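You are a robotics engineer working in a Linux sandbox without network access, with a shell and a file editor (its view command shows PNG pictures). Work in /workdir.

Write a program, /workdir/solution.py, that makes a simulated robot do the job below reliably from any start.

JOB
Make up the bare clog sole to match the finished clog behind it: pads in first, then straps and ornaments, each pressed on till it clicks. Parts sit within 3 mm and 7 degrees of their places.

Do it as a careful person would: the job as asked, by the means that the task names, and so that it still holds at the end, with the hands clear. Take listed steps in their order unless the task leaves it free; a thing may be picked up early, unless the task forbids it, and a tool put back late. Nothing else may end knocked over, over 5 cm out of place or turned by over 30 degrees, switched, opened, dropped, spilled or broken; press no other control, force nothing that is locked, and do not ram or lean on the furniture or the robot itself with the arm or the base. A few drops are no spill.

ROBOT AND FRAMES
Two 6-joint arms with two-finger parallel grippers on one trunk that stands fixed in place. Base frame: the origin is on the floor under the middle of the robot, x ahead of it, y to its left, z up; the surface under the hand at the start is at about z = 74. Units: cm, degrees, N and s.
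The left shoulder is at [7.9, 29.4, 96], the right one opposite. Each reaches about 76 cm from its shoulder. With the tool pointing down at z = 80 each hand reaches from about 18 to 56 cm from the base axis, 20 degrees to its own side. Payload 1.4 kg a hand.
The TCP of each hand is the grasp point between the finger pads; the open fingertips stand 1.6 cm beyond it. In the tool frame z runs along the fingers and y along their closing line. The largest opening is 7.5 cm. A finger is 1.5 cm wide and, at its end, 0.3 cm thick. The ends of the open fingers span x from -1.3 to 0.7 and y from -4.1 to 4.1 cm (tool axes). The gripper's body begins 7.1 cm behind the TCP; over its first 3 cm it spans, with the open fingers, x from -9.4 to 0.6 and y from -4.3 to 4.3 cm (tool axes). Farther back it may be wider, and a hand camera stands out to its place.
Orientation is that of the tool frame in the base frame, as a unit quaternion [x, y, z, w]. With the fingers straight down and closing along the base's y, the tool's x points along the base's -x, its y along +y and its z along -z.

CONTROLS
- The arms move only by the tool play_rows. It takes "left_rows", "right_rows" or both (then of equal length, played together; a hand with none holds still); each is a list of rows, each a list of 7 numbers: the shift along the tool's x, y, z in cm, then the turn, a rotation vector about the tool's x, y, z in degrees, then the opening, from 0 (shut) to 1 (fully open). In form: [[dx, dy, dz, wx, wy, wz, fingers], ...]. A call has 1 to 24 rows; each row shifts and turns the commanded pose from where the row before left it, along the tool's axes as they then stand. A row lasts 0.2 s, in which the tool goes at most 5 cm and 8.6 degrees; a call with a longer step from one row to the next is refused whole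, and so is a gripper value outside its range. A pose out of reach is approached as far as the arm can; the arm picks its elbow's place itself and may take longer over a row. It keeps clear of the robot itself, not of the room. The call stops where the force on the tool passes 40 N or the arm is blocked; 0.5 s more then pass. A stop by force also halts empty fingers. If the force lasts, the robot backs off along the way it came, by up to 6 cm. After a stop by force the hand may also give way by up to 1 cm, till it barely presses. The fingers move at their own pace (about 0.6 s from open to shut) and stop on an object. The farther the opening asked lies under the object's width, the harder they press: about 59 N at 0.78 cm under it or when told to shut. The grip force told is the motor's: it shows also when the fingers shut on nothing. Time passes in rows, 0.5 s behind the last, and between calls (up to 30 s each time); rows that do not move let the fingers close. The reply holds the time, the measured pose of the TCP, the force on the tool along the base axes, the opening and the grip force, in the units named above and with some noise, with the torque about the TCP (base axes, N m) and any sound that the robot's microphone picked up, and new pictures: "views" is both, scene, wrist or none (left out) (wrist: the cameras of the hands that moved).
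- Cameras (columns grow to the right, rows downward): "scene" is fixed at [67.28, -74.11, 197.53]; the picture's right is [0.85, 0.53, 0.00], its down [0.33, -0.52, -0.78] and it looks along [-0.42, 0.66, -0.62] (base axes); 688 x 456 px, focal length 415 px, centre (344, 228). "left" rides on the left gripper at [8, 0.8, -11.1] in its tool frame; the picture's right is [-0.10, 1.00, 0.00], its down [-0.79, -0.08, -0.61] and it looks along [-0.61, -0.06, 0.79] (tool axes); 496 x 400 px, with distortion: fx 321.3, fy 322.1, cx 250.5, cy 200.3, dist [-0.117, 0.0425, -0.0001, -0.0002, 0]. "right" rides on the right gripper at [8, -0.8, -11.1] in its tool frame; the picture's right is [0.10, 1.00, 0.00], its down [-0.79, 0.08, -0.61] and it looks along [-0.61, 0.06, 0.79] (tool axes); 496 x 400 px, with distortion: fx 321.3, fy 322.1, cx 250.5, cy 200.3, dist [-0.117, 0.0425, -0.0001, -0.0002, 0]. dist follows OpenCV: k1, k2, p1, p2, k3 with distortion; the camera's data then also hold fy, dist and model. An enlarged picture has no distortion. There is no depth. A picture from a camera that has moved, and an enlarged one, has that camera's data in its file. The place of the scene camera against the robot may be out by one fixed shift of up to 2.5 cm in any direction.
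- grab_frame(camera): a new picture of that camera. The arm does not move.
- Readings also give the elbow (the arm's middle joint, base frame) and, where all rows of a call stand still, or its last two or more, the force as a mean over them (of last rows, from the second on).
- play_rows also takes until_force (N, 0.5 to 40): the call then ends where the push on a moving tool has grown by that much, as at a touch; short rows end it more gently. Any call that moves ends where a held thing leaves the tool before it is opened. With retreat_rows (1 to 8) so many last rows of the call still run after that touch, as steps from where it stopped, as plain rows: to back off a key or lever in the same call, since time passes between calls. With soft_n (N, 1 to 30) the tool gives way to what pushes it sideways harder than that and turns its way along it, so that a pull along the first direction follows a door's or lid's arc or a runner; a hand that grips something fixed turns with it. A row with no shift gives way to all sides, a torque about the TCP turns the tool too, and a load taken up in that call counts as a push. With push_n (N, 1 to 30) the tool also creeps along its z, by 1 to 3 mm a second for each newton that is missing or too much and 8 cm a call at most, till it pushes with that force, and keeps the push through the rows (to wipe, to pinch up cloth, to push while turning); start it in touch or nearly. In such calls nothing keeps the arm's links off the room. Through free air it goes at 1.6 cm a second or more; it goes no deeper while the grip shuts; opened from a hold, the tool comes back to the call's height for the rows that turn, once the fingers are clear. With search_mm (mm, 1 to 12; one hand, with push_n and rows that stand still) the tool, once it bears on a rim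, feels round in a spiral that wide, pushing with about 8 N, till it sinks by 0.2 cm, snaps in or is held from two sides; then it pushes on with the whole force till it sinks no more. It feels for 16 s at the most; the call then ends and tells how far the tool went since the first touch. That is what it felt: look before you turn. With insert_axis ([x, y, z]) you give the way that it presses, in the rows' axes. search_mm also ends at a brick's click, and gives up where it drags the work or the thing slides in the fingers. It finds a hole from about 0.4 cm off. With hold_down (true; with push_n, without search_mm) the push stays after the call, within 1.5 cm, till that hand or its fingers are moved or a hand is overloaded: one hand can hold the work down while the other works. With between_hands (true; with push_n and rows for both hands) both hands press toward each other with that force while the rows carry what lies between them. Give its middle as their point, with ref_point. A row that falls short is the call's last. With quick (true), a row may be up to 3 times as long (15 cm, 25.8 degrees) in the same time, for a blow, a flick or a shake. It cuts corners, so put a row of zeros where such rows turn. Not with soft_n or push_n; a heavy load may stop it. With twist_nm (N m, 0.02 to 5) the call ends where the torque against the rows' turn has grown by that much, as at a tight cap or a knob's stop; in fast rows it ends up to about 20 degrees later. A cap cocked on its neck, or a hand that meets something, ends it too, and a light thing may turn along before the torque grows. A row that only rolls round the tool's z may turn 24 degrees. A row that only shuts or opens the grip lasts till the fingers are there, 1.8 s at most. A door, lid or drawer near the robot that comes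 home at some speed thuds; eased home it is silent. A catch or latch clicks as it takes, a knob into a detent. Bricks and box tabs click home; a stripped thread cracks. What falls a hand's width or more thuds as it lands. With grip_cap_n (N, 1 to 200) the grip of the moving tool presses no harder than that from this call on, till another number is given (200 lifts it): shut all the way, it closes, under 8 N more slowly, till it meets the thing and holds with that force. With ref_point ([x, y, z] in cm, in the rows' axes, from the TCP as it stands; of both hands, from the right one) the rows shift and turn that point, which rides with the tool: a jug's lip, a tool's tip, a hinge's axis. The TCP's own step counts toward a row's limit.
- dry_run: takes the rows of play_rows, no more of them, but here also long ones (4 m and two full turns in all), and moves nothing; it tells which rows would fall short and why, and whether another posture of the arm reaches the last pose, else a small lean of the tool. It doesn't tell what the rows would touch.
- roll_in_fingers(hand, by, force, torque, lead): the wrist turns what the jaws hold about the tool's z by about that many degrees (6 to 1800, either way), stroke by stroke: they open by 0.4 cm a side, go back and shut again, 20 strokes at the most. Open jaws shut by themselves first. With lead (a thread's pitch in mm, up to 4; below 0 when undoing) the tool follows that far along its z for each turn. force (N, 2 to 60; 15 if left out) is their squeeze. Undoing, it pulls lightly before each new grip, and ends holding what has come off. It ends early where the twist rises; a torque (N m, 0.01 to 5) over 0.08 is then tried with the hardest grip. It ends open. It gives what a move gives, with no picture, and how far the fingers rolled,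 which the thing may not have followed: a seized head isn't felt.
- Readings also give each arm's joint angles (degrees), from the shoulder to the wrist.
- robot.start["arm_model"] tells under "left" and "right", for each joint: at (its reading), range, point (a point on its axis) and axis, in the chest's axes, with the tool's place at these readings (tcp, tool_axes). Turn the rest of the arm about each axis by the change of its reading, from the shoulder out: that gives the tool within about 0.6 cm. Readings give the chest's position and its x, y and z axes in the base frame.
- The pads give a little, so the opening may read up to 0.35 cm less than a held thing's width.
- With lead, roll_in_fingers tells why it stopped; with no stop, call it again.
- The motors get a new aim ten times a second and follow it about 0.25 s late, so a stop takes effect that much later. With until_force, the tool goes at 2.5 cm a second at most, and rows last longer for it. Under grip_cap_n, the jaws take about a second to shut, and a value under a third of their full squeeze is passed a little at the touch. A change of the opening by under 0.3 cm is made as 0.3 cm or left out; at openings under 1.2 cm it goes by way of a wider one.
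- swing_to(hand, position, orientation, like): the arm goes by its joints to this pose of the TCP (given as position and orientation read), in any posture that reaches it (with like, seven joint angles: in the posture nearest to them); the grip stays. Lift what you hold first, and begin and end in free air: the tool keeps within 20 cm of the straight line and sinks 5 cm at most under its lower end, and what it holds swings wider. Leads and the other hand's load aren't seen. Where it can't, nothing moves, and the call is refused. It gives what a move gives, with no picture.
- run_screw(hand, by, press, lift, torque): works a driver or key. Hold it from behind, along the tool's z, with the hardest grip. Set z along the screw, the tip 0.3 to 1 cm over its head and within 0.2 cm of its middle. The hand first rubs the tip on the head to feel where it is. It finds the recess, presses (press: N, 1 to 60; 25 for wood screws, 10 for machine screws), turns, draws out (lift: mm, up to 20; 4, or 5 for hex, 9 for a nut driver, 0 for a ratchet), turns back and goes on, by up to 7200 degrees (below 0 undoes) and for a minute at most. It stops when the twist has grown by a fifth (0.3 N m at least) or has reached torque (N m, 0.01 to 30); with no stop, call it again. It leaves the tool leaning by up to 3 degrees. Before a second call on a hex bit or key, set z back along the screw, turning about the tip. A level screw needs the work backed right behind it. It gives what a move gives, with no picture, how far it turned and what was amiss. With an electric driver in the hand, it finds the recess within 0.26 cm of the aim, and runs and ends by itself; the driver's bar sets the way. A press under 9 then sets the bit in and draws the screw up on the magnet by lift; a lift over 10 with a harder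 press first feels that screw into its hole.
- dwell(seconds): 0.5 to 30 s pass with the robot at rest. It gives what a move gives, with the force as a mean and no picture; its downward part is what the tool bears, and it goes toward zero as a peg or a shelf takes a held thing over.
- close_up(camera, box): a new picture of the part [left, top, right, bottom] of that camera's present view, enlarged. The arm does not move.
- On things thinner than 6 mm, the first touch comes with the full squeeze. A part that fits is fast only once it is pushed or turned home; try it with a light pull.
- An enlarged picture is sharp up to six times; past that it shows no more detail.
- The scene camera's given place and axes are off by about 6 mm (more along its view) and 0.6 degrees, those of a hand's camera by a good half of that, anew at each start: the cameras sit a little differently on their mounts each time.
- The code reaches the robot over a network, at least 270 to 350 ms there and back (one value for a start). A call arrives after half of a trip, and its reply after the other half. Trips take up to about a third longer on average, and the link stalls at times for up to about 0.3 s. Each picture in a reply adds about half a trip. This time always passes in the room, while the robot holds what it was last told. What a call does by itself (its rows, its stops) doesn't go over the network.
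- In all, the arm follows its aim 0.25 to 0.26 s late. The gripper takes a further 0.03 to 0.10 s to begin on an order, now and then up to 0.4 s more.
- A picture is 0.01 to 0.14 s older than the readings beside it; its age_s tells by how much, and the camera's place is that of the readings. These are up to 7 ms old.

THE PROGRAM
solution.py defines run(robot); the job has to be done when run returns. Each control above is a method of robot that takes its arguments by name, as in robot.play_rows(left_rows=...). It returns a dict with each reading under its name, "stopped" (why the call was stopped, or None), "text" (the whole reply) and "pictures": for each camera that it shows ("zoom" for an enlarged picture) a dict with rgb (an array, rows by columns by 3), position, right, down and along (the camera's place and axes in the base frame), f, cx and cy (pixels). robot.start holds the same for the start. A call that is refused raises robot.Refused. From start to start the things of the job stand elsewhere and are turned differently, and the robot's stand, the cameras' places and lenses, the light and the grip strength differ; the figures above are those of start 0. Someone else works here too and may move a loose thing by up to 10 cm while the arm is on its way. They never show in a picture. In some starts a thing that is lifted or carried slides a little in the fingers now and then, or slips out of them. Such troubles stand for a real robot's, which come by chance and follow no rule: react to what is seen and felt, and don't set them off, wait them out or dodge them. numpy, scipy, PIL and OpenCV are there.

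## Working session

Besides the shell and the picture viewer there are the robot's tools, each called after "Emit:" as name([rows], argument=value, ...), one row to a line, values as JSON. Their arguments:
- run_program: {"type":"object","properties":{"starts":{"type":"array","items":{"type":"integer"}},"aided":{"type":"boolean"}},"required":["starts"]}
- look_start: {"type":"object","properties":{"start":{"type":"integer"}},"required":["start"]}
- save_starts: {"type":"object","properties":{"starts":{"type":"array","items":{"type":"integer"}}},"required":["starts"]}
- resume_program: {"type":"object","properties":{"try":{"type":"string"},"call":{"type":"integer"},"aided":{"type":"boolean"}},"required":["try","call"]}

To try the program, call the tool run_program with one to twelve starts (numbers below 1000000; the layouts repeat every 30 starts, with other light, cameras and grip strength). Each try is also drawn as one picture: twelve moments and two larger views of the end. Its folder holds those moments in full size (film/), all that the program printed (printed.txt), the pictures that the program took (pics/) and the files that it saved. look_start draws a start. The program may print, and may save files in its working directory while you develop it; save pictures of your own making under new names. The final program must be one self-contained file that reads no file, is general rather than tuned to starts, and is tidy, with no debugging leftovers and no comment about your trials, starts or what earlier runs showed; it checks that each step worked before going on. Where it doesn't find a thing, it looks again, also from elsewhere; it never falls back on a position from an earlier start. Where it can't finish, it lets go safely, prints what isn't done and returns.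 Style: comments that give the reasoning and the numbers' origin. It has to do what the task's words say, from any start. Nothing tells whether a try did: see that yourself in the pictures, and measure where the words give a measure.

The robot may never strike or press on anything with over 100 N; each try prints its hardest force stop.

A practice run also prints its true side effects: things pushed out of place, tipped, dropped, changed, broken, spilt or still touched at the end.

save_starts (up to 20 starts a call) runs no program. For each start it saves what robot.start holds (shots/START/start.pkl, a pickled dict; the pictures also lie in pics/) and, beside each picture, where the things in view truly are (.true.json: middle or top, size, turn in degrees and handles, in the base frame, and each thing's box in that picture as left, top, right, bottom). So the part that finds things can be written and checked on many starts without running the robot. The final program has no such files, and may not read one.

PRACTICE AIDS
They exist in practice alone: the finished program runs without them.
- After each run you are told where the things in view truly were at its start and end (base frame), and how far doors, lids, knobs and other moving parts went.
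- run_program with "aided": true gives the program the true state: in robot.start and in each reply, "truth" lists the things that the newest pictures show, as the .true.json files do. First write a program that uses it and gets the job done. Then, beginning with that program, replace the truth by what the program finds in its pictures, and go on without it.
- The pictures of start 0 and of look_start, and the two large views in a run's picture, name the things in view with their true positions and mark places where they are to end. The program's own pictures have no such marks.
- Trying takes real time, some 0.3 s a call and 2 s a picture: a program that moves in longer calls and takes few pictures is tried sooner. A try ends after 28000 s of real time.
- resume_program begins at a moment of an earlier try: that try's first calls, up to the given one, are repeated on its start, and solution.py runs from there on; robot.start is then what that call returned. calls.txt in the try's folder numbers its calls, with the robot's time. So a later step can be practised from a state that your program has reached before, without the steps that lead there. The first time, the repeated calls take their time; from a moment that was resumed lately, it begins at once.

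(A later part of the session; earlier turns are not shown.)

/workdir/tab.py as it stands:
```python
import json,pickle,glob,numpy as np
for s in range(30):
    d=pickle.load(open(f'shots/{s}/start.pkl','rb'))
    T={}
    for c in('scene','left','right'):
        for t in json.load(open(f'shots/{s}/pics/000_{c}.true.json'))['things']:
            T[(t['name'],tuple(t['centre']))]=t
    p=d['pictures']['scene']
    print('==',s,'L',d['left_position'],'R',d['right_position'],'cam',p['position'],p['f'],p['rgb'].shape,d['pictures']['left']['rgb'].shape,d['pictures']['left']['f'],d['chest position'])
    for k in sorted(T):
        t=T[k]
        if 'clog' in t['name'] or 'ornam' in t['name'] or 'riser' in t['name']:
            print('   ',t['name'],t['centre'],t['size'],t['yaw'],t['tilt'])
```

```bash
cd /workdir; python3 tab.py | tail -n +201; python3 -c "
import numpy,scipy,cv2,PIL; print(numpy.__version__,scipy.__version__,cv2.__version__,PIL.__version__)"; python3 -c "import matplotlib" ; which gcc g++ cc; python3 -c "import numba"; python3 -c "import torch"
```

```text
    flower ornament [45.3, -21.6, 74.4] [2.7, 2.7, 0.9] -76.0 0
    long clog pad [37.7, -6.5, 74.4] [6.2, 4.0, 0.8] -174.0 0
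    red clog strap [64.6, 27.2, 76.8] [2.0, 8.4, 5.5] -116.0 0
    round clog pad [62.7, -18.8, 74.4] [5.0, 4.2, 0.8] -89.0 0
    yellow clog strap [52.3, 19.1, 76.2] [2.0, 6.4, 4.4] -105.0 0
== 19 L [26.12, 46.26, 101.8] R [29.6, -15.38, 96.73] cam [ 73.54 138.85 204.75] 326.8 (456, 688, 3) (400, 496, 3) 321.3 [0.01, 0.0, 96.0]
    bare clog sole [53.9, 8.4, 75.7] [25.0, 9.5, 3.4] -86.0 0
    blue clog strap [42.9, 21.1, 77.4] [2.0, 7.1, 6.7] -125.0 0
    brass ornament [42.1, 3.2, 74.4] [1.6, 1.6, 0.9] -84.0 0
    brass ornament [45.2, -12.1, 74.4] [1.6, 1.6, 0.9] -122.0 0
    flower ornament [41.6, -7.5, 74.4] [2.7, 2.7, 0.9] -78.0 0
    long clog pad [65.2, 3.1, 74.4] [6.2, 4.0, 0.8] -80.0 0
    red clog strap [61.4, 39.3, 76.8] [2.0, 8.4, 5.5] -81.0 0
    round clog pad [51.4, -9.2, 74.4] [5.0, 4.2, 0.8] -116.0 0
    yellow clog strap [61.7, 26.2, 76.2] [2.0, 6.4, 4.4] -94.0 0
== 20 L [31.67, 11.08, 96.77] R [26.15, -7.47, 100.49] cam [ 40.98 -72.08 143.91] 405.2 (456, 688, 3) (400, 496, 3) 321.3 [-0.02, 0.01, 95.99]
    bare clog sole [44.7, 10.8, 75.7] [25.0, 9.5, 3.4] -82.0 0
    blue clog strap [31.8, 31.7, 77.4] [2.0, 7.1, 6.7] -78.0 0
    brass ornament [33.4, 8.1, 74.4] [1.6, 1.6, 0.9] -109.0 0
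    brass ornament [34.7, -11.9, 74.4] [1.6, 1.6, 0.9] -90.0 0
    finished clog [67.8, 10.5, 82.8] [25.0, 9.5, 9.6] -90.0 0
    flower ornament [39.3, -9.8, 74.4] [2.7, 2.7, 0.9] -107.0 0
    long clog pad [32.4, 0.3, 74.4] [6.2, 4.0, 0.8] -57.0 0
    pattern riser [67.8, 10.5, 76.0] [28.0, 12.5, 4.0] -90.0 0
    red clog strap [40.4, 37.5, 76.8] [2.0, 8.4, 5.5] -74.0 0
    round clog pad [48.8, -11.1, 74.4] [5.0, 4.2, 0.8] -108.0 0
    yellow clog strap [56.4, 25.5, 75.0] [2.0, 6.4, 4.4] -93.0 90
== 21 L [34.05, 19.47, 96.87] R [32.36, -8.81, 96.76] cam [  55.25 -114.73  127.64] 625.1 (456, 688, 3) (400, 496, 3) 321.3 [0.02, -0.01, 96.0]
    bare clog sole [59.3, 18.1, 75.7] [25.0, 9.5, 3.4] -107.0 0
    blue clog strap [50.3, 40.7, 77.4] [2.0, 7.1, 6.7] -100.0 0
    brass ornament [47.0, -10.5, 74.4] [1.6, 1.6, 0.9] -68.0 0
    brass ornament [47.7, 8.1, 74.4] [1.6, 1.6, 0.9] -52.0 0
    flower ornament [39.4, -4.6, 74.4] [2.7, 2.7, 0.9] -92.0 0
    long clog pad [52.6, -9.5, 74.4] [6.2, 4.0, 0.8] -90.0 0
    red clog strap [63.1, 43.9, 76.8] [2.0, 8.4, 5.5] -87.0 0
    round clog pad [64.6, -2.9, 74.4] [5.0, 4.2, 0.8] -121.0 0
    yellow clog strap [68.0, 36.1, 76.2] [2.0, 6.4, 4.4] -79.0 0
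== 22 L [25.62, 47.39, 100.79] R [30.88, -13.12, 100.82] cam [ 67.07 -15.85 195.66] 275.7 (456, 688, 3) (400, 496, 3) 321.3 [-0.0, -0.0, 95.99]
    bare clog sole [47.5, 15.8, 75.7] [25.0, 9.5, 3.4] -86.0 0
    blue clog strap [39.7, 35.9, 75.0] [2.0, 7.1, 6.7] 103.0 90
    brass ornament [34.3, 7.9, 74.4] [1.6, 1.6, 0.9] -100.0 0
    brass ornament [46.1, -12.2, 74.4] [1.6, 1.6, 0.9] -75.0 0
    flower ornament [51.6, -9.1, 74.4] [2.7, 2.7, 0.9] -84.0 0
    long clog pad [48.4, -2.4, 74.4] [6.2, 4.0, 0.8] -96.0 0
    red clog strap [61.4, 40.6, 76.8] [2.0, 8.4, 5.5] -108.0 0
    round clog pad [59.7, 0.7, 74.4] [5.0, 4.2, 0.8] -49.0 0
    yellow clog strap [60.1, 27.1, 76.2] [2.0, 6.4, 4.4] -104.0 0
== 23 L [29.94, 25.81, 100.15] R [27.0, -4.8, 96.71] cam [ 69.68 -12.14 186.27] 271.9 (456, 688, 3) (400, 496, 3) 321.3 [0.01, 0.01, 96.01]
    bare clog sole [50.1, 20.5, 75.7] [25.0, 9.5, 3.4] -80.0 0
    blue clog strap [35.2, 45.7, 75.0] [2.0, 7.1, 6.7] -171.0 90
    brass ornament [28.1, 20.4, 74.4] [1.6, 1.6, 0.9] 22.0 0
    brass ornament [29.4, -1.6, 74.4] [1.6, 1.6, 0.9] -97.0 0
    finished clog [67.8, 20.5, 82.8] [25.0, 9.5, 9.6] -90.0 0
    flower ornament [29.0, 14.8, 74.4] [2.7, 2.7, 0.9] -118.0 0
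    long clog pad [43.5, -4.1, 74.4] [6.2, 4.0, 0.8] -91.0 0
    red clog strap [37.1, 34.6, 76.8] [2.0, 8.4, 5.5] -102.0 0
    round clog pad [52.9, -0.3, 74.4] [5.0, 4.2, 0.8] -102.0 0
    yellow clog strap [49.4, 39.5, 76.2] [2.0, 6.4, 4.4] -93.0 0
== 24 L [31.16, 11.76, 96.85] R [30.09, -14.55, 99.82] cam [  47.91 -124.88  139.25] 594.1 (456, 688, 3) (400, 496, 3) 321.3 [-0.01, -0.01, 96.0]
    bare clog sole [55.4, 5.8, 75.7] [25.0, 9.5, 3.4] -96.0 0
    blue clog strap [44.9, 27.0, 77.4] [2.0, 7.1, 6.7] -76.0 0
    brass ornament [37.9, -9.2, 74.4] [1.6, 1.6, 0.9] -1.0 0
    brass ornament [45.3, -2.4, 74.4] [1.6, 1.6, 0.9] 48.0 0
    flower ornament [45.5, -9.0, 74.4] [2.7, 2.7, 0.9] -81.0 0
    long clog pad [52.2, -12.9, 74.4] [6.2, 4.0, 0.8] 128.0 0
    red clog strap [57.3, 32.7, 76.8] [2.0, 8.4, 5.5] -64.0 0
    round clog pad [62.8, -17.1, 74.4] [5.0, 4.2, 0.8] -114.0 0
    yellow clog strap [70.4, 24.9, 76.2] [2.0, 6.4, 4.4] -63.0 0
== 25 L [24.63, 48.23, 96.56] R [27.7, -44.18, 96.51] cam [ -6.49 -71.42 217.08] 319.3 (456, 688, 3) (400, 496, 3) 321.3 [0.01, 0.01, 96.01]
    bare clog sole [54.0, 14.7, 75.7] [25.0, 9.5, 3.4] -84.0 0
    blue clog strap [44.8, 32.7, 77.4] [2.0, 7.1, 6.7] -118.0 0
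    brass ornament [42.9, 15.0, 74.4] [1.6, 1.6, 0.9] -93.0 0
    brass ornament [50.2, -12.2, 74.4] [1.6, 1.6, 0.9] -62.0 0
    long clog pad [52.5, -3.9, 74.4] [6.2, 4.0, 0.8] -103.0 0
    red clog strap [58.7, 43.2, 75.0] [2.0, 8.4, 5.5] -38.0 90
    round clog pad [65.7, 4.4, 74.4] [5.0, 4.2, 0.8] -115.0 0
    yellow clog strap [57.1, 31.2, 76.2] [2.0, 6.4, 4.4] -77.0 0
== 26 L [28.65, 17.09, 100.4] R [31.31, -11.35, 96.76] cam [ 65.21  10.19 213.61] 256.8 (456, 688, 3) (400, 496, 3) 321.3 [-0.01, -0.02, 96.0]
    bare clog sole [48.1, 15.7, 75.7] [25.0, 9.5, 3.4] -80.0 0
    blue clog strap [31.4, 32.3, 77.4] [2.0, 7.1, 6.7] -57.0 0
    brass ornament [36.4, 0.2, 74.4] [1.6, 1.6, 0.9] -70.0 0
    brass ornament [36.9, 8.7, 74.4] [1.6, 1.6, 0.9] -111.0 0
    finished clog [67.8, 15.5, 82.8] [25.0, 9.5, 9.6] -90.0 0
    flower ornament [32.3, 5.1, 74.4] [2.7, 2.7, 0.9] -87.0 0
    long clog pad [40.4, -6.2, 74.4] [6.2, 4.0, 0.8] -87.0 0
    red clog strap [57.0, 41.6, 76.8] [2.0, 8.4, 5.5] -64.0 0
    round clog pad [53.0, -7.2, 74.4] [5.0, 4.2, 0.8] -66.0 0
    yellow clog strap [55.4, 34.3, 76.2] [2.0, 6.4, 4.4] -107.0 0
== 27 L [27.87, 43.8, 96.61] R [28.97, -16.57, 99.15] cam [ 74.68 143.34 200.38] 363.8 (456, 688, 3) (400, 496, 3) 321.3 [0.01, 0.02, 96.01]
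    bare clog sole [46.0, 7.2, 75.7] [25.0, 9.5, 3.4] -73.0 0
    blue clog strap [37.1, 30.9, 75.0] [2.0, 7.1, 6.7] -144.0 90
    brass ornament [32.2, 5.1, 74.4] [1.6, 1.6, 0.9] 86.0 0
    brass ornament [35.8, -16.0, 74.4] [1.6, 1.6, 0.9] -79.0 0
    flower ornament [30.8, -13.8, 74.4] [2.7, 2.7, 0.9] -101.0 0
    long clog pad [41.9, -14.1, 74.4] [6.2, 4.0, 0.8] -91.0 0
    red clog strap [60.4, 31.5, 76.8] [2.0, 8.4, 5.5] -88.0 0
    round clog pad [60.0, -13.2, 74.4] [5.0, 4.2, 0.8] -73.0 0
    yellow clog strap [53.8, 23.5, 76.2] [2.0, 6.4, 4.4] -86.0 0
== 28 L [25.8, 47.04, 96.59] R [32.02, -9.33, 96.79] cam [ 60.21 135.82 216.3 ] 346.0 (456, 688, 3) (400, 496, 3) 321.3 [-0.0, 0.0, 96.01]
    bare clog sole [47.1, 15.9, 75.7] [25.0, 9.5, 3.4] -84.0 0
    blue clog strap [41.5, 43.7, 75.0] [2.0, 7.1, 6.7] 114.0 90
    brass ornament [35.2, 2.8, 74.4] [1.6, 1.6, 0.9] -110.0 0
    brass ornament [35.7, -11.9, 74.4] [1.6, 1.6, 0.9] -110.0 0
    flower ornament [36.2, -2.4, 74.4] [2.7, 2.7, 0.9] -137.0 0
    long clog pad [44.4, -8.5, 74.4] [6.2, 4.0, 0.8] -101.0 0
    red clog strap [63.4, 40.1, 76.8] [2.0, 8.4, 5.5] -55.0 0
    round clog pad [55.9, -4.6, 74.4] [5.0, 4.2, 0.8] -102.0 0
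    yellow clog strap [54.9, 32.4, 76.2] [2.0, 6.4, 4.4] -90.0 0
== 29 L [26.51, 45.92, 102.26] R [30.99, -12.16, 96.75] cam [ 57.76 126.33 220.81] 363.0 (456, 688, 3) (400, 496, 3) 321.3 [-0.02, 0.0, 95.99]
    bare clog sole [45.3, 10.1, 75.7] [25.0, 9.5, 3.4] -89.0 0
    blue clog strap [40.5, 32.1, 77.4] [2.0, 7.1, 6.7] -66.0 0
    brass ornament [29.5, -2.9, 74.4] [1.6, 1.6, 0.9] -82.0 0
    brass ornament [40.8, -13.2, 74.4] [1.6, 1.6, 0.9] -44.0 0
    flower ornament [39.1, -7.5, 74.4] [2.7, 2.7, 0.9] -111.0 0
    long clog pad [32.7, 3.3, 74.4] [6.2, 4.0, 0.8] 156.0 0
    red clog strap [60.0, 29.6, 76.8] [2.0, 8.4, 5.5] -82.0 0
    round clog pad [57.0, -0.4, 74.4] [5.0, 4.2, 0.8] 107.0 0
    yellow clog strap [55.2, 23.9, 76.2] [2.0, 6.4, 4.4] -83.0 0
2.3.5 1.16.1 4.12.0 12.3.0Traceback (most recent call last):
  File "<string>", line 1, in <module>
    import matplotlib
ModuleNotFoundError: No module named 'matplotlib'
which: no gcc in (/usr/local/sbin:/usr/local/bin:/usr/sbin:/usr/bin:/sbin:/bin)
which: no g++ in (/usr/local/sbin:/usr/local/bin:/usr/sbin:/usr/bin:/sbin:/bin)
which: no cc in (/usr/local/sbin:/usr/local/bin:/usr/sbin:/usr/bin:/sbin:/bin)
Traceback (most recent call last):
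  File "<string>", line 1, in <module>
    import numba
ModuleNotFoundError: No module named 'numba'
Traceback (most recent call last):
  File "<string>", line 1, in <module>
    import torch
ModuleNotFoundError: No module named 'torch'
```

```bash
cd /workdir; mkdir -p v; cat > mont.py <<'E'
import sys,cv2,numpy as np
def mont(files,cols,scale=1.0,labels=None):
    ims=[cv2.imread(f) if isinstance(f,str) else f for f in files]
    h=max(i.shape[0] for i in ims);w=max(i.shape[1] for i in ims)
    rows=(len(ims)+cols-1)//cols
    M=np.zeros((rows*h,cols*w,3),np.uint8)
    for k,i in enumerate(ims):
        if i.ndim==2:i=cv2.cvtColor(i,cv2.COLOR_GRAY2BGR)
        i=i.copy()
        if labels: cv2.putText(i,str(labels[k]),(3,16),0,0.55,(255,0,255),2)
        M[k//cols*h:k//cols*h+i.shape[0],k%cols*w:k%cols*w+i.shape[1]]=i
    if scale!=1: M=cv2.resize(M,None,fx=scale,fy=scale,interpolation=cv2.INTER_AREA if scale<1 else cv2.INTER_CUBIC)
    return M
if __name__=='__main__':
    out,cols,scale=sys.argv[1],int(sys.argv[2]),float(sys.argv[3])
    fs=sys.argv[4:]
    cv2.imwrite(out,mont(fs,cols,scale,[f.split('/')[-3][-8:]+' '+f.split('/')[-1][:-4] for f in fs]))
E
python3 mont.py v/a.png 4 0.9 $(for i in 2 4 5 6 7 8 10 13 16 17 18 19; do echo shots/$i/pics/000_left.png; done)
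```

```text
(no output)
```

View /workdir/v/a.png

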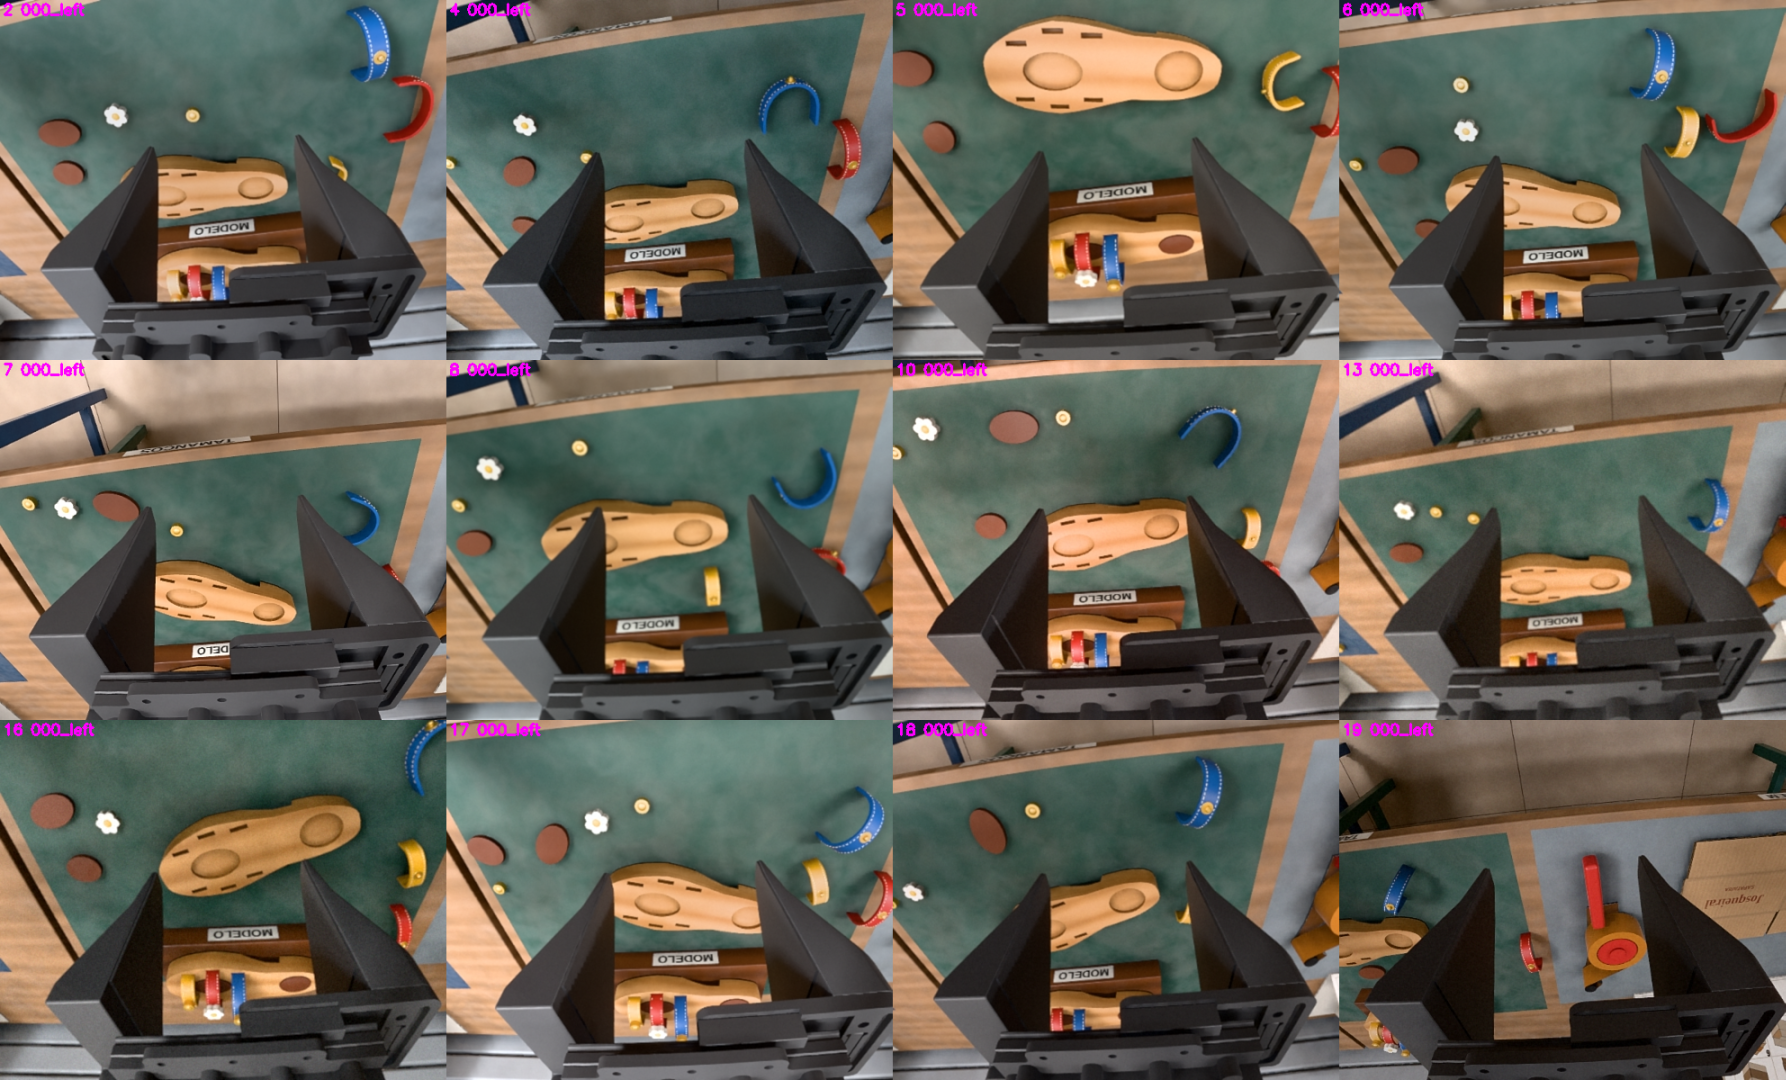

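```bash
cd /workdir
cat > solution.py <<'E'
import numpy as np, pickle, time
from scipy.spatial.transform import Rotation as Rot
DOWN=np.diag([-1.,1,-1])
def Rz(a): return Rot.from_euler('z',a,degrees=True).as_matrix()
def Ry(a): return Rot.from_euler('y',a,degrees=True).as_matrix()
def Rx(a): return Rot.from_euler('x',a,degrees=True).as_matrix()
LOG=[]
def run(robot):
    st={'r':robot.start}
    def pose(h):
        r=st['r']; return np.array(r[h+'_position']),Rot.from_quat(r[h+'_orientation']).as_matrix()
    cmd={h:pose(h) for h in('left','right')}
    def go(h,p,R,f=1.0,views=None):
        p0,R0=cmd[h]; p=np.array(p,float)
        rv=Rot.from_matrix(R0.T@R).as_rotvec(degrees=True)
        n=int(max(1,np.ceil(np.linalg.norm(p-p0)/3),np.ceil(np.linalg.norm(rv)/6)))
        rows=[];Rc=R0
        for i in range(n):
            rows.append(list(Rc.T@(p-p0)/n)+list(rv/n)+[f]); Rc=Rc@Rot.from_rotvec(rv/n,degrees=True).as_matrix()
        while rows:
            k={h+'_rows':rows[:24]}; rows=rows[24:]
            st['r']=robot.play_rows(**k)
        cmd[h]=(p,R)
        q,Q=pose(h)
        print('go',h,p,'err',np.round(q-p,2),np.round(Rot.from_matrix(Q@R.T).as_rotvec(degrees=True),2),st['r'][h+'_wrist_force'],st['r']['stopped'],st['r']['time_s'])
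    def snap(h):
        r=robot.grab_frame(camera=h); LOG.append(r); return r
    def zoom(h,box):
        r=robot.close_up(camera=h,box=box); LOG.append(r); return r
    T={t['name']:t for t in robot.start['truth']} if isinstance(robot.start['truth'],list) else None
    print(robot.start['truth'] if T is None else list(T))
    t0=time.time()
    go('left',[38,7,92],DOWN); print(st['r']['text']); print(list(st['r']))
    r=snap('left'); print(r['text'],list(r))
    r=zoom('left',[100,0,400,240]); print(r['text'],list(r),{k:v for k,v in r['pictures']['zoom'].items() if k!='rgb'},r['pictures']['zoom']['rgb'].shape)
    go('left',[42,2,86],DOWN); snap('left'); zoom('left',[124,0,372,200])
    go('left',[42,12,86],DOWN); snap('left'); zoom('left',[124,0,372,200])
    go('left',[45,5,98],DOWN)
    go('left',[56,3,98],Ry(-10)@DOWN); snap('left'); zoom('left',[150,100,350,260])
    go('left',[48,3,92],Ry(-30)@DOWN); snap('left'); zoom('left',[150,100,350,260])
    go('left',[44,27,88],DOWN); snap('left'); zoom('left',[124,0,372,200])
    go('left',[44,27,88],DOWN,0.0); snap('left'); zoom('left',[200,120,300,200])
    print(robot.dry_run(left_rows=[[-30,0,0,0,0,0,1]])['text'])
    print(time.time()-t0)
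    pickle.dump(LOG,open('log.pkl','wb'))
E
```

```text
(no output)
```

Emit:
run_program(starts=[5], aided=true)

```text
start 5: the program ran to its end; ended at 21 s after 23 calls; force stops 0; side effects: none; picture: runs/004_start5/film.png
truly, at the start (base frame, cm): bare clog sole middle [33.5, 7.1, 75.7], turned -100.0 degrees; round clog pad middle [39.4, -16.9, 74.4], turned -47.0 degrees; long clog pad middle [30.1, -15.8, 74.4], turned -89.0 degrees; yellow clog strap middle [38.6, 27.3, 75.0], turned 106.0 degrees; red clog strap middle [41.5, 33.9, 76.8], turned -86.0 degrees; blue clog strap middle [22.3, 26.5, 77.4], turned -80.0 degrees; finished clog middle [57.8, 5.5, 82.8], turned -90.0 degrees; knob rose middle [34.3, -47.0, 74.4], turned -90.0 degrees; pattern riser middle [57.8, 5.5, 76.0], turned -90.0 degrees; snib slide middle [52.0, -48.7, 75.0], turned -90.0 degrees; latch bolt middle [40.4, -54.3, 74.9], turned -90.0 degrees; dead bolt middle [46.3, -55.8, 75.2], turned -90.0 degrees; thumb nut middle [57.8, -50.0, 74.6], turned -90.0 degrees
truly, at the end (base frame, cm): bare clog sole middle [33.5, 7.1, 75.7], turned -100.0 degrees; round clog pad middle [39.4, -16.9, 74.4], turned -47.0 degrees; long clog pad middle [30.1, -15.8, 74.4], turned -89.0 degrees; yellow clog strap middle [38.6, 27.3, 75.0], turned 106.0 degrees; red clog strap middle [41.5, 33.9, 76.8], turned -86.0 degrees; blue clog strap middle [22.3, 26.5, 77.4], turned -80.0 degrees; red tape gun middle [35.7, 49.2, 76.9], turned 5.0 degrees; knob rose middle [34.3, -47.0, 74.4], turned -90.0 degrees; snib slide middle [52.0, -48.7, 75.0], turned -90.0 degrees; latch bolt middle [40.4, -54.3, 74.9], turned -90.0 degrees; finished clog middle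 [57.8, 5.5, 82.8], turned -90.0 degrees; pattern riser middle [57.8, 5.5, 76.0], turned -90.0 degrees; dead bolt middle [46.3, -55.8, 75.2], turned -90.0 degrees; thumb nut middle [57.8, -50.0, 74.6], turned -90.0 degrees; small brown carton back wall middle [32.3, 73.0, 75.1], turned to 178.0 degrees (shut 90.0, open 0.0); latch follower middle [34.3, -59.2, 75.1], turned -90.0 degrees
truly, parts that move: small brown carton back wall turns from 90 (shut) to 0 (open) degrees: 178 at the start, 178 to 178 on the way, 178 at the end; small brown carton back bottom flap turns from 90 (shut) to 0 (open) degrees: 0 at the start, 0 to 0 on the way, 0 at the end
]
left_wrist_force: [-4.3, 1.8, -1.7]
left_wrist_torque: [0.03, 0.05, 0.03]
left_grip_width: 7.5
left_finger_force: 0.0
left_joint angles: [32.6, 35.5, 0.0, 71.1, 73.4, 89.8, 32.8]
left_elbow: [20.6, 20.7, 117.49]
right_position: [36.04, -22.68, 96.71]
right_orientation: [0.0, 1.0, 0.005, 0.001]
right_wrist_force: [0.1, -0.4, -0.8]
right_wrist_torque: [0.03, -0.01, -0.03]
right_grip_width: 7.5
right_finger_force: 0.0
right_joint angles: [11.8, 17.4, 0.0, 87.4, 75.0, 89.5, 11.7]
right_elbow: [15.69, -28.01, 121.21]
left joints allow a turn about the tool's z of: [150.0, -80.0]
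chest position: [0.0, -0.01, 96.0]
chest axes: [[1.0, 0.0, 0.0], [0.0, 1.0, 0.0], [0.0, 0.0, 1.0]]
['stopped', 'text', 'time_s', 'left_position', 'left_orientation', 'left_wrist_force', 'left_wrist_torque', 'left_grip_width', 'left_finger_force', 'left_joint angles', 'left_elbow', 'right_position', 'right_orientation', 'right_wrist_force', 'right_wrist_torque', 'right_grip_width', 'right_finger_force', 'right_joint angles', 'right_elbow', "left joints allow a turn about the tool's z of", 'chest position', 'chest axes', 'truth', 'pictures']
taken ['stopped', 'text', 'taken', 'truth', 'pictures']
1.55 times; it has an f, cx and cy of its own ['stopped', 'text', '1.55 times; it has an f, cx and cy of its own', 'truth', 'pictures'] {'position': array([ 29.43,   7.89, 103.3 ]), 'right': array([ 0.093 ,  0.9957, -0.0024]), 'down': array([ 0.7885, -0.0721,  0.6108]), 'along': array([ 0.608 , -0.0587, -0.7918]), 'f': 499.3, 'cx': 248.6, 'cy': 330.5, 'age_s': 0.038} (394, 496, 3)
go left [42.  2. 86.] err [-0.06  0.18  0.38] [-0.57 -0.57  0.  ] [-6.8, 5.3, -1.9] None 3.7
go left [42. 12. 86.] err [-0.36 -0.23 -0.38] [0.34 0.8  0.23] [4.6, -2.3, 0.8] None 6.4
go left [45.  5. 98.] err [-1.26  2.88 -4.39] [-0.46 -0.46  0.  ] [-5.0, 3.0, -2.0] None 9.1
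go left [56.  3. 98.] err [-11.65   4.67  -4.42] [-0.7   8.62  0.05] [-3.9, 3.0, -1.5] None 10.1
go left [48.  3. 92.] err [-12.3    4.6   -3.87] [-0.3   9.72 -0.2 ] [3.7, -4.0, -0.2] None 12.8
go left [44. 27. 88.] err [-12.88   4.66  -2.94] [-0.23  8.15  0.46] [-4.2, -0.3, -0.2] None 16.5
go left [44. 27. 88.] err [-12.95   4.69  -3.  ] [-0.23  8.26  0.23] [-1.8, -0.9, -0.5] None 18.9
left hand would fall short: row 1 (row 1: joint 4 at its end (1 is at the shoulder); short by 10.4 cm and 0.0 degrees; no clear posture reaches the last pose from here; it does with the tool turned by [0.0, -30.0, 0.0] degrees about the base axes)
19.22693634033203
```

```bash
cd /workdir; ls runs/004_start5 runs/004_start5/pics; head -12 runs/004_start5/printed.txt | cut -c1-300; cat runs/004_start5/calls.txt | cut -c1-200; python3 mont.py v/a.png 3 1 $(ls runs/004_start5/pics/*zoom*.png)
```

```text
runs/004_start5:
calls.txt
film
film.png
log.pkl
pics
printed.txt
solution.py

runs/004_start5/pics:
000_left.json
000_left.png
000_right.json
000_right.png
000_scene.json
000_scene.png
002_left.json
002_left.png
003_zoom.json
003_zoom.png
005_left.json
005_left.png
006_zoom.json
006_zoom.png
009_left.json
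009_left.png
010_zoom.json
010_zoom.png
013_left.json
013_left.png
014_zoom.json
014_zoom.png
017_left.json
017_left.png
018_zoom.json
018_zoom.png
020_left.json
020_left.png
021_zoom.json
021_zoom.png
024_left.json
024_left.png
025_zoom.json
025_zoom.png
['bare clog sole', 'round clog pad', 'long clog pad', 'yellow clog strap', 'red clog strap', 'blue clog strap', 'finished clog', 'knob rose', 'pattern riser', 'snib slide', 'latch bolt', 'dead bolt', 'thumb nut']
go left [38.  7. 92.] err [-0.59  0.04  0.18] [-0.11  0.11  0.34] [-4.3, 1.8, -1.7] None 1.3
time_s: 1.3
left_position: [37.41, 7.04, 92.18]
left_orientation: [-0.003, 1.0, -0.001, -0.001]
left_wrist_force: [-4.3, 1.8, -1.7]
left_wrist_torque: [0.03, 0.05, 0.03]
left_grip_width: 7.5
left_finger_force: 0.0
left_joint angles: [32.6, 35.5, 0.0, 71.1, 73.4, 89.8, 32.8]
left_elbow: [20.6, 20.7, 117.49]
right_position: [36.04, -22.68, 96.71]
1 1.3 s play_rows
2 1.6 s grab_frame
3 2.1 s close_up
4 3.7 s play_rows
5 4.1 s grab_frame
6 4.6 s close_up
7 6.4 s play_rows
8 6.7 s grab_frame
9 7.3 s close_up
10 9.1 s play_rows
11 10.1 s play_rows
12 10.5 s grab_frame
13 11.0 s close_up
14 12.8 s play_rows
15 13.2 s grab_frame
16 13.7 s close_up
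17 16.5 s play_rows
18 16.8 s grab_frame
19 17.3 s close_up
20 18.9 s play_rows
21 19.3 s grab_frame
22 19.8 s close_up
23 20.3 s dry_run
```

View /workdir/v/a.png

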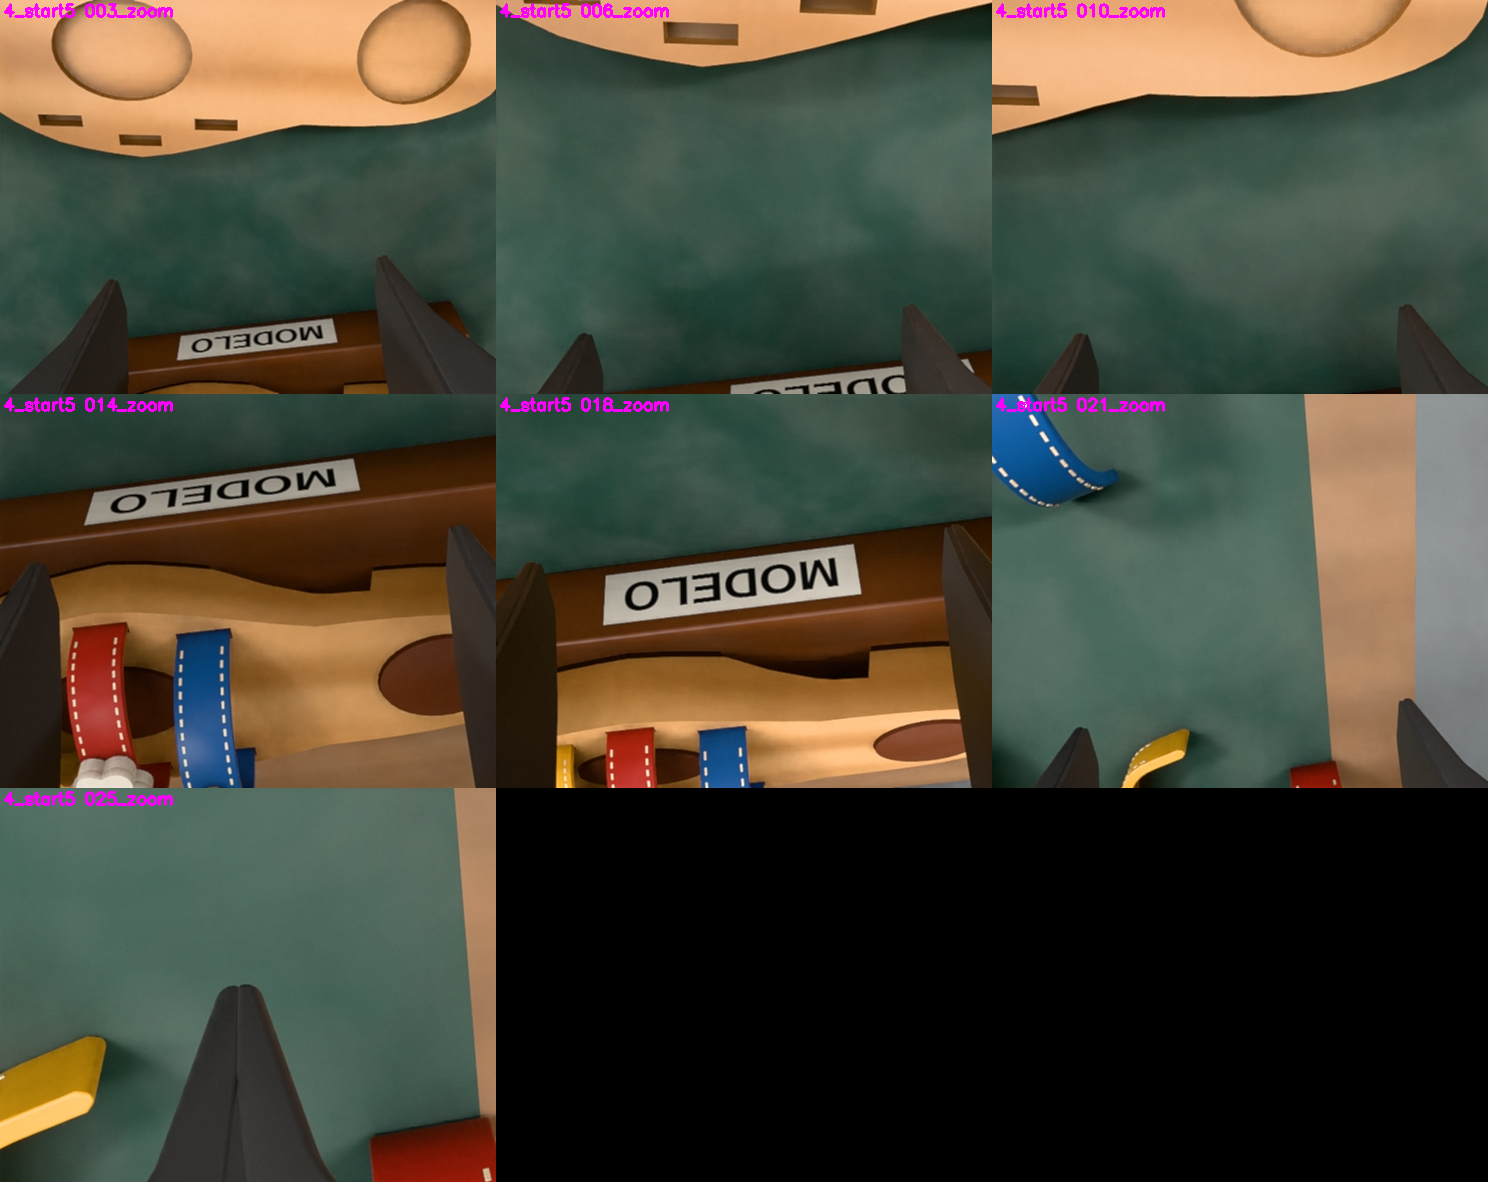

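```bash
cd /workdir; cat > kin.py <<'E'
import numpy as np
from scipy.spatial.transform import Rotation as Rot
DOWN=np.diag([-1.,1,-1])
def rot(v):
    v=np.asarray(v,float); a=np.linalg.norm(v)
    if a<1e-12: return np.eye(3)
    x,y,z=v/a; K=np.array([[0,-z,y],[z,0,-x],[-y,x,0]]); a=np.radians(a)
    return np.eye(3)+np.sin(a)*K+(1-np.cos(a))*K@K
def rvec(R): return Rot.from_matrix(R).as_rotvec(degrees=True)
def Rx(a): return rot([a,0,0])
def Ry(a): return rot([0,a,0])
def Rz(a): return rot([0,0,a])
def T(R=None,p=None):
    M=np.eye(4)
    if R is not None: M[:3,:3]=R
    if p is not None: M[:3,3]=p
    return M
def inv(M): return T(M[:3,:3].T,-M[:3,:3].T@M[:3,3])
J=[0,1,3,4,5,6]
class Kin:
    def __init__(s,start,h):
        m=start['arm_model'][h]; c=np.array(start['chest position'],float)
        s.q0=np.array(m['at'])[J]; s.rng=np.array(m['range'])[J]
        s.pt=np.array(m['point'])[J]+c; s.ax=np.array(m['axis'])[J]; s.ax/=np.linalg.norm(s.ax,axis=1)[:,None]
        U,_,V=np.linalg.svd(np.array(m['tool_axes']).T)
        s.T0=T(U@V,np.array(m['tcp'])+c)
    def fk(s,q,full=False):
        M=np.eye(4);P=[];A=[]
        for i in range(6):
            P.append(M[:3,:3]@s.pt[i]+M[:3,3]);A.append(M[:3,:3]@s.ax[i])
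            R=rot(s.ax[i]*(q[i]-s.q0[i])); M=M@T(R,s.pt[i]-R@s.pt[i])
        M=M@s.T0
        if not full: return M
        P=np.array(P);A=np.array(A)
        Jm=np.vstack([np.cross(A,M[:3,3]-P).T*np.pi/180,A.T])
        return M,Jm,P,A
    def ik(s,M,q,clip=False,n=40):
        q=np.array(q,float); W=np.array([1,1,1,.3,.3,.3])
        for _ in range(n):
            F,Jm,_,_=s.fk(q,True)
            e=np.r_[M[:3,3]-F[:3,3],rvec(M[:3,:3]@F[:3,:3].T)]*W
            if np.linalg.norm(e)<1e-4: break
            A=Jm*W[:,None]
            d=np.linalg.solve(A.T@A+1e-5*np.eye(6),A.T@e)
            q+=d*min(1,20/np.abs(d).max())
            if clip: q=np.clip(q,s.rng[:,0],s.rng[:,1])
        return q,np.linalg.norm(e)
E
cat > devlib.py <<'E'
import pickle,time
class Dev:
    def __init__(s,robot):
        s.robot=robot; s.r=robot.start; s.log=[]
        s.kin={h:Kin(robot.start,h) for h in('left','right')}
        s.cmd={h:s.pose(h) for h in s.kin}; s.f={h:1.0 for h in s.kin}
        s.truth={}
        for t in robot.start.get('truth',[]): s.truth.setdefault(t['name'],t)
    def pose(s,h): return T(Rot.from_quat(s.r[h+'_orientation']).as_matrix(),s.r[h+'_position'])
    def q(s,h): return np.array(s.r[h+'_joint angles'])[J]
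    def go(s,h,M,f=None,step=3,tail=0,quiet=False,**kw):
        if f is not None: s.f[h]=f
        M0=s.cmd[h]; rv=rvec(M0[:3,:3].T@M[:3,:3]); d=M[:3,3]-M0[:3,3]
        n=int(max(1,np.ceil(np.linalg.norm(d)/step),np.ceil(np.linalg.norm(rv)/6)))
        rows=[];Rc=M0[:3,:3]
        for i in range(n):
            rows.append([float(x) for x in list(Rc.T@d/n)+list(rv/n)+[s.f[h]]]); Rc=Rc@rot(rv/n)
        rows+=[[0,0,0,0,0,0,s.f[h]]]*tail
        while rows:
            s.r=s.robot.play_rows(**{h+'_rows':rows[:24]},**kw); rows=rows[24:]
        s.cmd[h]=M; P=s.pose(h)
        qc,e=s.kin[h].ik(M,s.q(h),True); qm,_=s.kin[h].ik(P,s.q(h))
        s.log.append(dict(kind='go',h=h,cmd=M,qc=qc,qm=qm,r=s.r))
        if not quiet: print('go',h[0],np.round(M[:3,3],2),'err',np.round(P[:3,3]-M[:3,3],2),np.round(rvec(P[:3,:3]@M[:3,:3].T),1),'dq',np.round(qm-qc,2),'F',s.r[h+'_wrist_force'],s.r['stopped'] or '', 'UNREACH %.1f'%e if e>.05 else '')
    def snap(s,h,tag=''):
        r=s.robot.grab_frame(camera=h); s.log.append(dict(kind='pic',h=h,tag=tag,pic=r['pictures'][h],r=s.r,truth=r.get('truth'))); return r['pictures'][h]
    def zoom(s,h,box,tag=''):
        r=s.robot.close_up(camera=h,box=[int(b) for b in box]); s.log.append(dict(kind='zoom',h=h,tag=tag,pic=r['pictures']['zoom'],r=s.r,truth=r.get('truth'))); return r['pictures']['zoom']
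    def save(s):
        pickle.dump(dict(start={k:v for k,v in s.robot.start.items() if k!='pictures'},log=s.log),open('log.pkl','wb'))
np.set_printoptions(suppress=True,linewidth=200)
E
cat > exp.py <<'E'
def run(robot):
    d=Dev(robot); h='left'
    p=np.array([40,15,84.])
    d.go(h,T(DOWN,p))
    for i in range(2): d.go(h,T(DOWN,p))
    for ax in range(3):
        for sgn,n in((1,8),(-1,10)):
            for i in range(n):
                p=p.copy();p[ax]+=sgn*0.15; d.go(h,T(DOWN,p))
    d.go(h,T(DOWN,p),tail=10)
    r=robot.dwell(seconds=5); d.r=r; d.go(h,T(DOWN,p))
    d.r=robot.swing_to(hand=h,position=[44,10,86],orientation=[0,1,0,0]); print(d.r['text'][:300]); d.cmd[h]=T(DOWN,[44,10,86])
    d.go(h,T(DOWN,[44,10,86])); d.go(h,T(DOWN,[40,10,86]));d.go(h,T(DOWN,[44,10,86]))
    d.save()
E
cat kin.py devlib.py exp.py > solution.py
```

```text
(no output)
```

Emit:
run_program(starts=[5])

```text
start 5: the program ran to its end; ended at 77 s after 64 calls; force stops 0; side effects: none; picture: runs/005_start5/film.png
truly, at the start (base frame, cm): bare clog sole middle [33.5, 7.1, 75.7], turned -100.0 degrees; round clog pad middle [39.4, -16.9, 74.4], turned -47.0 degrees; long clog pad middle [30.1, -15.8, 74.4], turned -89.0 degrees; yellow clog strap middle [38.6, 27.3, 75.0], turned 106.0 degrees; red clog strap middle [41.5, 33.9, 76.8], turned -86.0 degrees; blue clog strap middle [22.3, 26.5, 77.4], turned -80.0 degrees; finished clog middle [57.8, 5.5, 82.8], turned -90.0 degrees; knob rose middle [34.3, -47.0, 74.4], turned -90.0 degrees; pattern riser middle [57.8, 5.5, 76.0], turned -90.0 degrees; snib slide middle [52.0, -48.7, 75.0], turned -90.0 degrees; latch bolt middle [40.4, -54.3, 74.9], turned -90.0 degrees; dead bolt middle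 [46.3, -55.8, 75.2], turned -90.0 degrees; thumb nut middle [57.8, -50.0, 74.6], turned -90.0 degrees
truly, at the end (base frame, cm): bare clog sole middle [33.5, 7.1, 75.7], turned -100.0 degrees; round clog pad middle [39.4, -16.9, 74.4], turned -47.0 degrees; long clog pad middle [30.1, -15.8, 74.4], turned -89.0 degrees; yellow clog strap middle [38.6, 27.3, 75.0], turned 106.0 degrees; red clog strap middle [41.5, 33.9, 76.8], turned -86.0 degrees; blue clog strap middle [22.3, 26.5, 77.4], turned -80.0 degrees; finished clog middle [57.8, 5.5, 82.8], turned -90.0 degrees; pattern riser middle [57.8, 5.5, 76.0], turned -90.0 degrees; knob rose middle [34.3, -47.0, 74.4], turned -90.0 degrees; snib slide middle [52.0, -48.7, 75.0], turned -90.0 degrees; latch bolt middle [40.4, -54.3, 74.9], turned -90.0 degrees; dead bolt middle [46.3, -55.8, 75.2], turned -90.0 degrees; thumb nut middle [57.8, -50.0, 74.6], turned -90.0 degrees; red tape gun middle [35.7, 49.2, 76.9], turned 5.0 degrees; latch follower middle [34.3, -59.2, 75.1], turned -90.0 degrees
4.9] err [-0.24  0.2  -0.64] [0.1 0.6 0.1] dq [-0.19  0.42  0.98 -0.82 -0.11 -0.08] F [-1.1, 0.5, -1.4]  
go l [39.7  14.7  85.05] err [-0.28  0.22 -0.71] [0.1 0.7 0.1] dq [-0.21  0.47  1.07 -0.86 -0.15 -0.1 ] F [-0.9, 0.6, -1.2]  
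go l [39.7 14.7 85.2] err [-0.28  0.28 -0.72] [0.2 0.9 0.2] dq [-0.29  0.66  0.83 -0.56 -0.13 -0.07] F [-3.4, 1.8, -0.8]  
go l [39.7  14.7  85.05] err [-0.24  0.18 -0.51] [0.1 0.7 0.1] dq [-0.18  0.42  0.67 -0.41 -0.15 -0.07] F [1.1, 0.1, -0.8]  
go l [39.7 14.7 84.9] err [-0.23  0.16 -0.38] [0.1 0.7 0.1] dq [-0.16  0.36  0.46 -0.14 -0.15 -0.05] F [-2.3, 1.0, -0.6]  
go l [39.7  14.7  84.75] err [-0.17  0.24 -0.27] [0.1 0.7 0.2] dq [-0.31  0.32  0.25  0.11 -0.15 -0.08] F [-2.2, -0.1, 0.4]  
go l [39.7 14.7 84.6] err [-0.16  0.14 -0.1 ] [0.1 0.5 0.1] dq [-0.14  0.09  0.18  0.2  -0.06 -0.02] F [0.7, 0.5, 0.2]  
go l [39.7  14.7  84.45] err [-0.07  0.1   0.03] [0.  0.3 0.1] dq [-0.16  0.06 -0.1   0.36 -0.13 -0.04] F [1.4, -0.6, -0.1]  
go l [39.7 14.7 84.3] err [0.06 0.06 0.14] [-0.1  0.   0.1] dq [-0.16 -0.09 -0.2   0.24 -0.11 -0.05] F [1.0, -0.3, 0.5]  
go l [39.7  14.7  84.15] err [0.13 0.02 0.24] [-0.2 -0.2  0.1] dq [-0.16 -0.24 -0.23  0.17 -0.13 -0.04] F [1.4, 0.1, -1.2]  
go l [39.7 14.7 84. ] err [0.1  0.05 0.26] [-0.2 -0.2  0.1] dq [-0.18 -0.34 -0.11  0.15 -0.13 -0.06] F [1.6, 0.5, 0.4]  
go l [39.7  14.7  83.85] err [0.1  0.07 0.32] [-0.3 -0.2  0.1] dq [-0.25 -0.44 -0.09  0.19 -0.23 -0.13] F [-0.1, -0.2, 0.5]  
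go l [39.7 14.7 83.7] err [0.14 0.04 0.36] [-0.3 -0.3  0.1] dq [-0.21 -0.48 -0.15  0.18 -0.19 -0.1 ] F [0.1, -0.4, 1.4]  
go l [39.7 14.7 83.7] err [0.12 0.04 0.35] [-0.3 -0.3  0.1] dq [-0.2  -0.51 -0.07  0.13 -0.19 -0.09] F [-0.1, -0.1, 2.2]  
go l [39.7 14.7 83.7] err [0.1  0.05 0.32] [-0.3 -0.3  0.1] dq [-0.21 -0.53  0.04  0.05 -0.19 -0.09] F [0.4, -0.4, 0.0]  
time_s: 72.8
left_position: [44.04, 10.18, 86.39]
left_orientation: [-0.001, 1.0, -0.004, 0.005]
left_wrist_force: [-5.4, 2.4, -0.3]
left_wrist_torque: [-0.05, -0.04, -0.04]
left_grip_width: 7.5
left_finger_force: 0.0
left_joint angles: [25.0, 47.7, 0.0, 63.7, 67.9, 89.8, 25.1]
left_elbow: [25.51, 2
go l [44. 10. 86.] err [0.07 0.16 0.39] [-0.5 -0.7  0.1] dq [-0.27 -1.16  1.07 -0.72 -0.12 -0.15] F [-2.8, 2.8, -0.9]  
go l [40. 10. 86.] err [ 0.1   0.22 -0.41] [0.1 0.6 0.1] dq [-0.39  0.79 -0.27  0.04 -0.16 -0.28] F [5.7, -2.2, 0.4]  
go l [44. 10. 86.] err [-0.15 -0.17  0.31] [-0.5 -0.5  0.3] dq [ 0.16 -1.07  1.12 -0.67 -0.22  0.51] F [-6.5, 1.4, -1.0]
```

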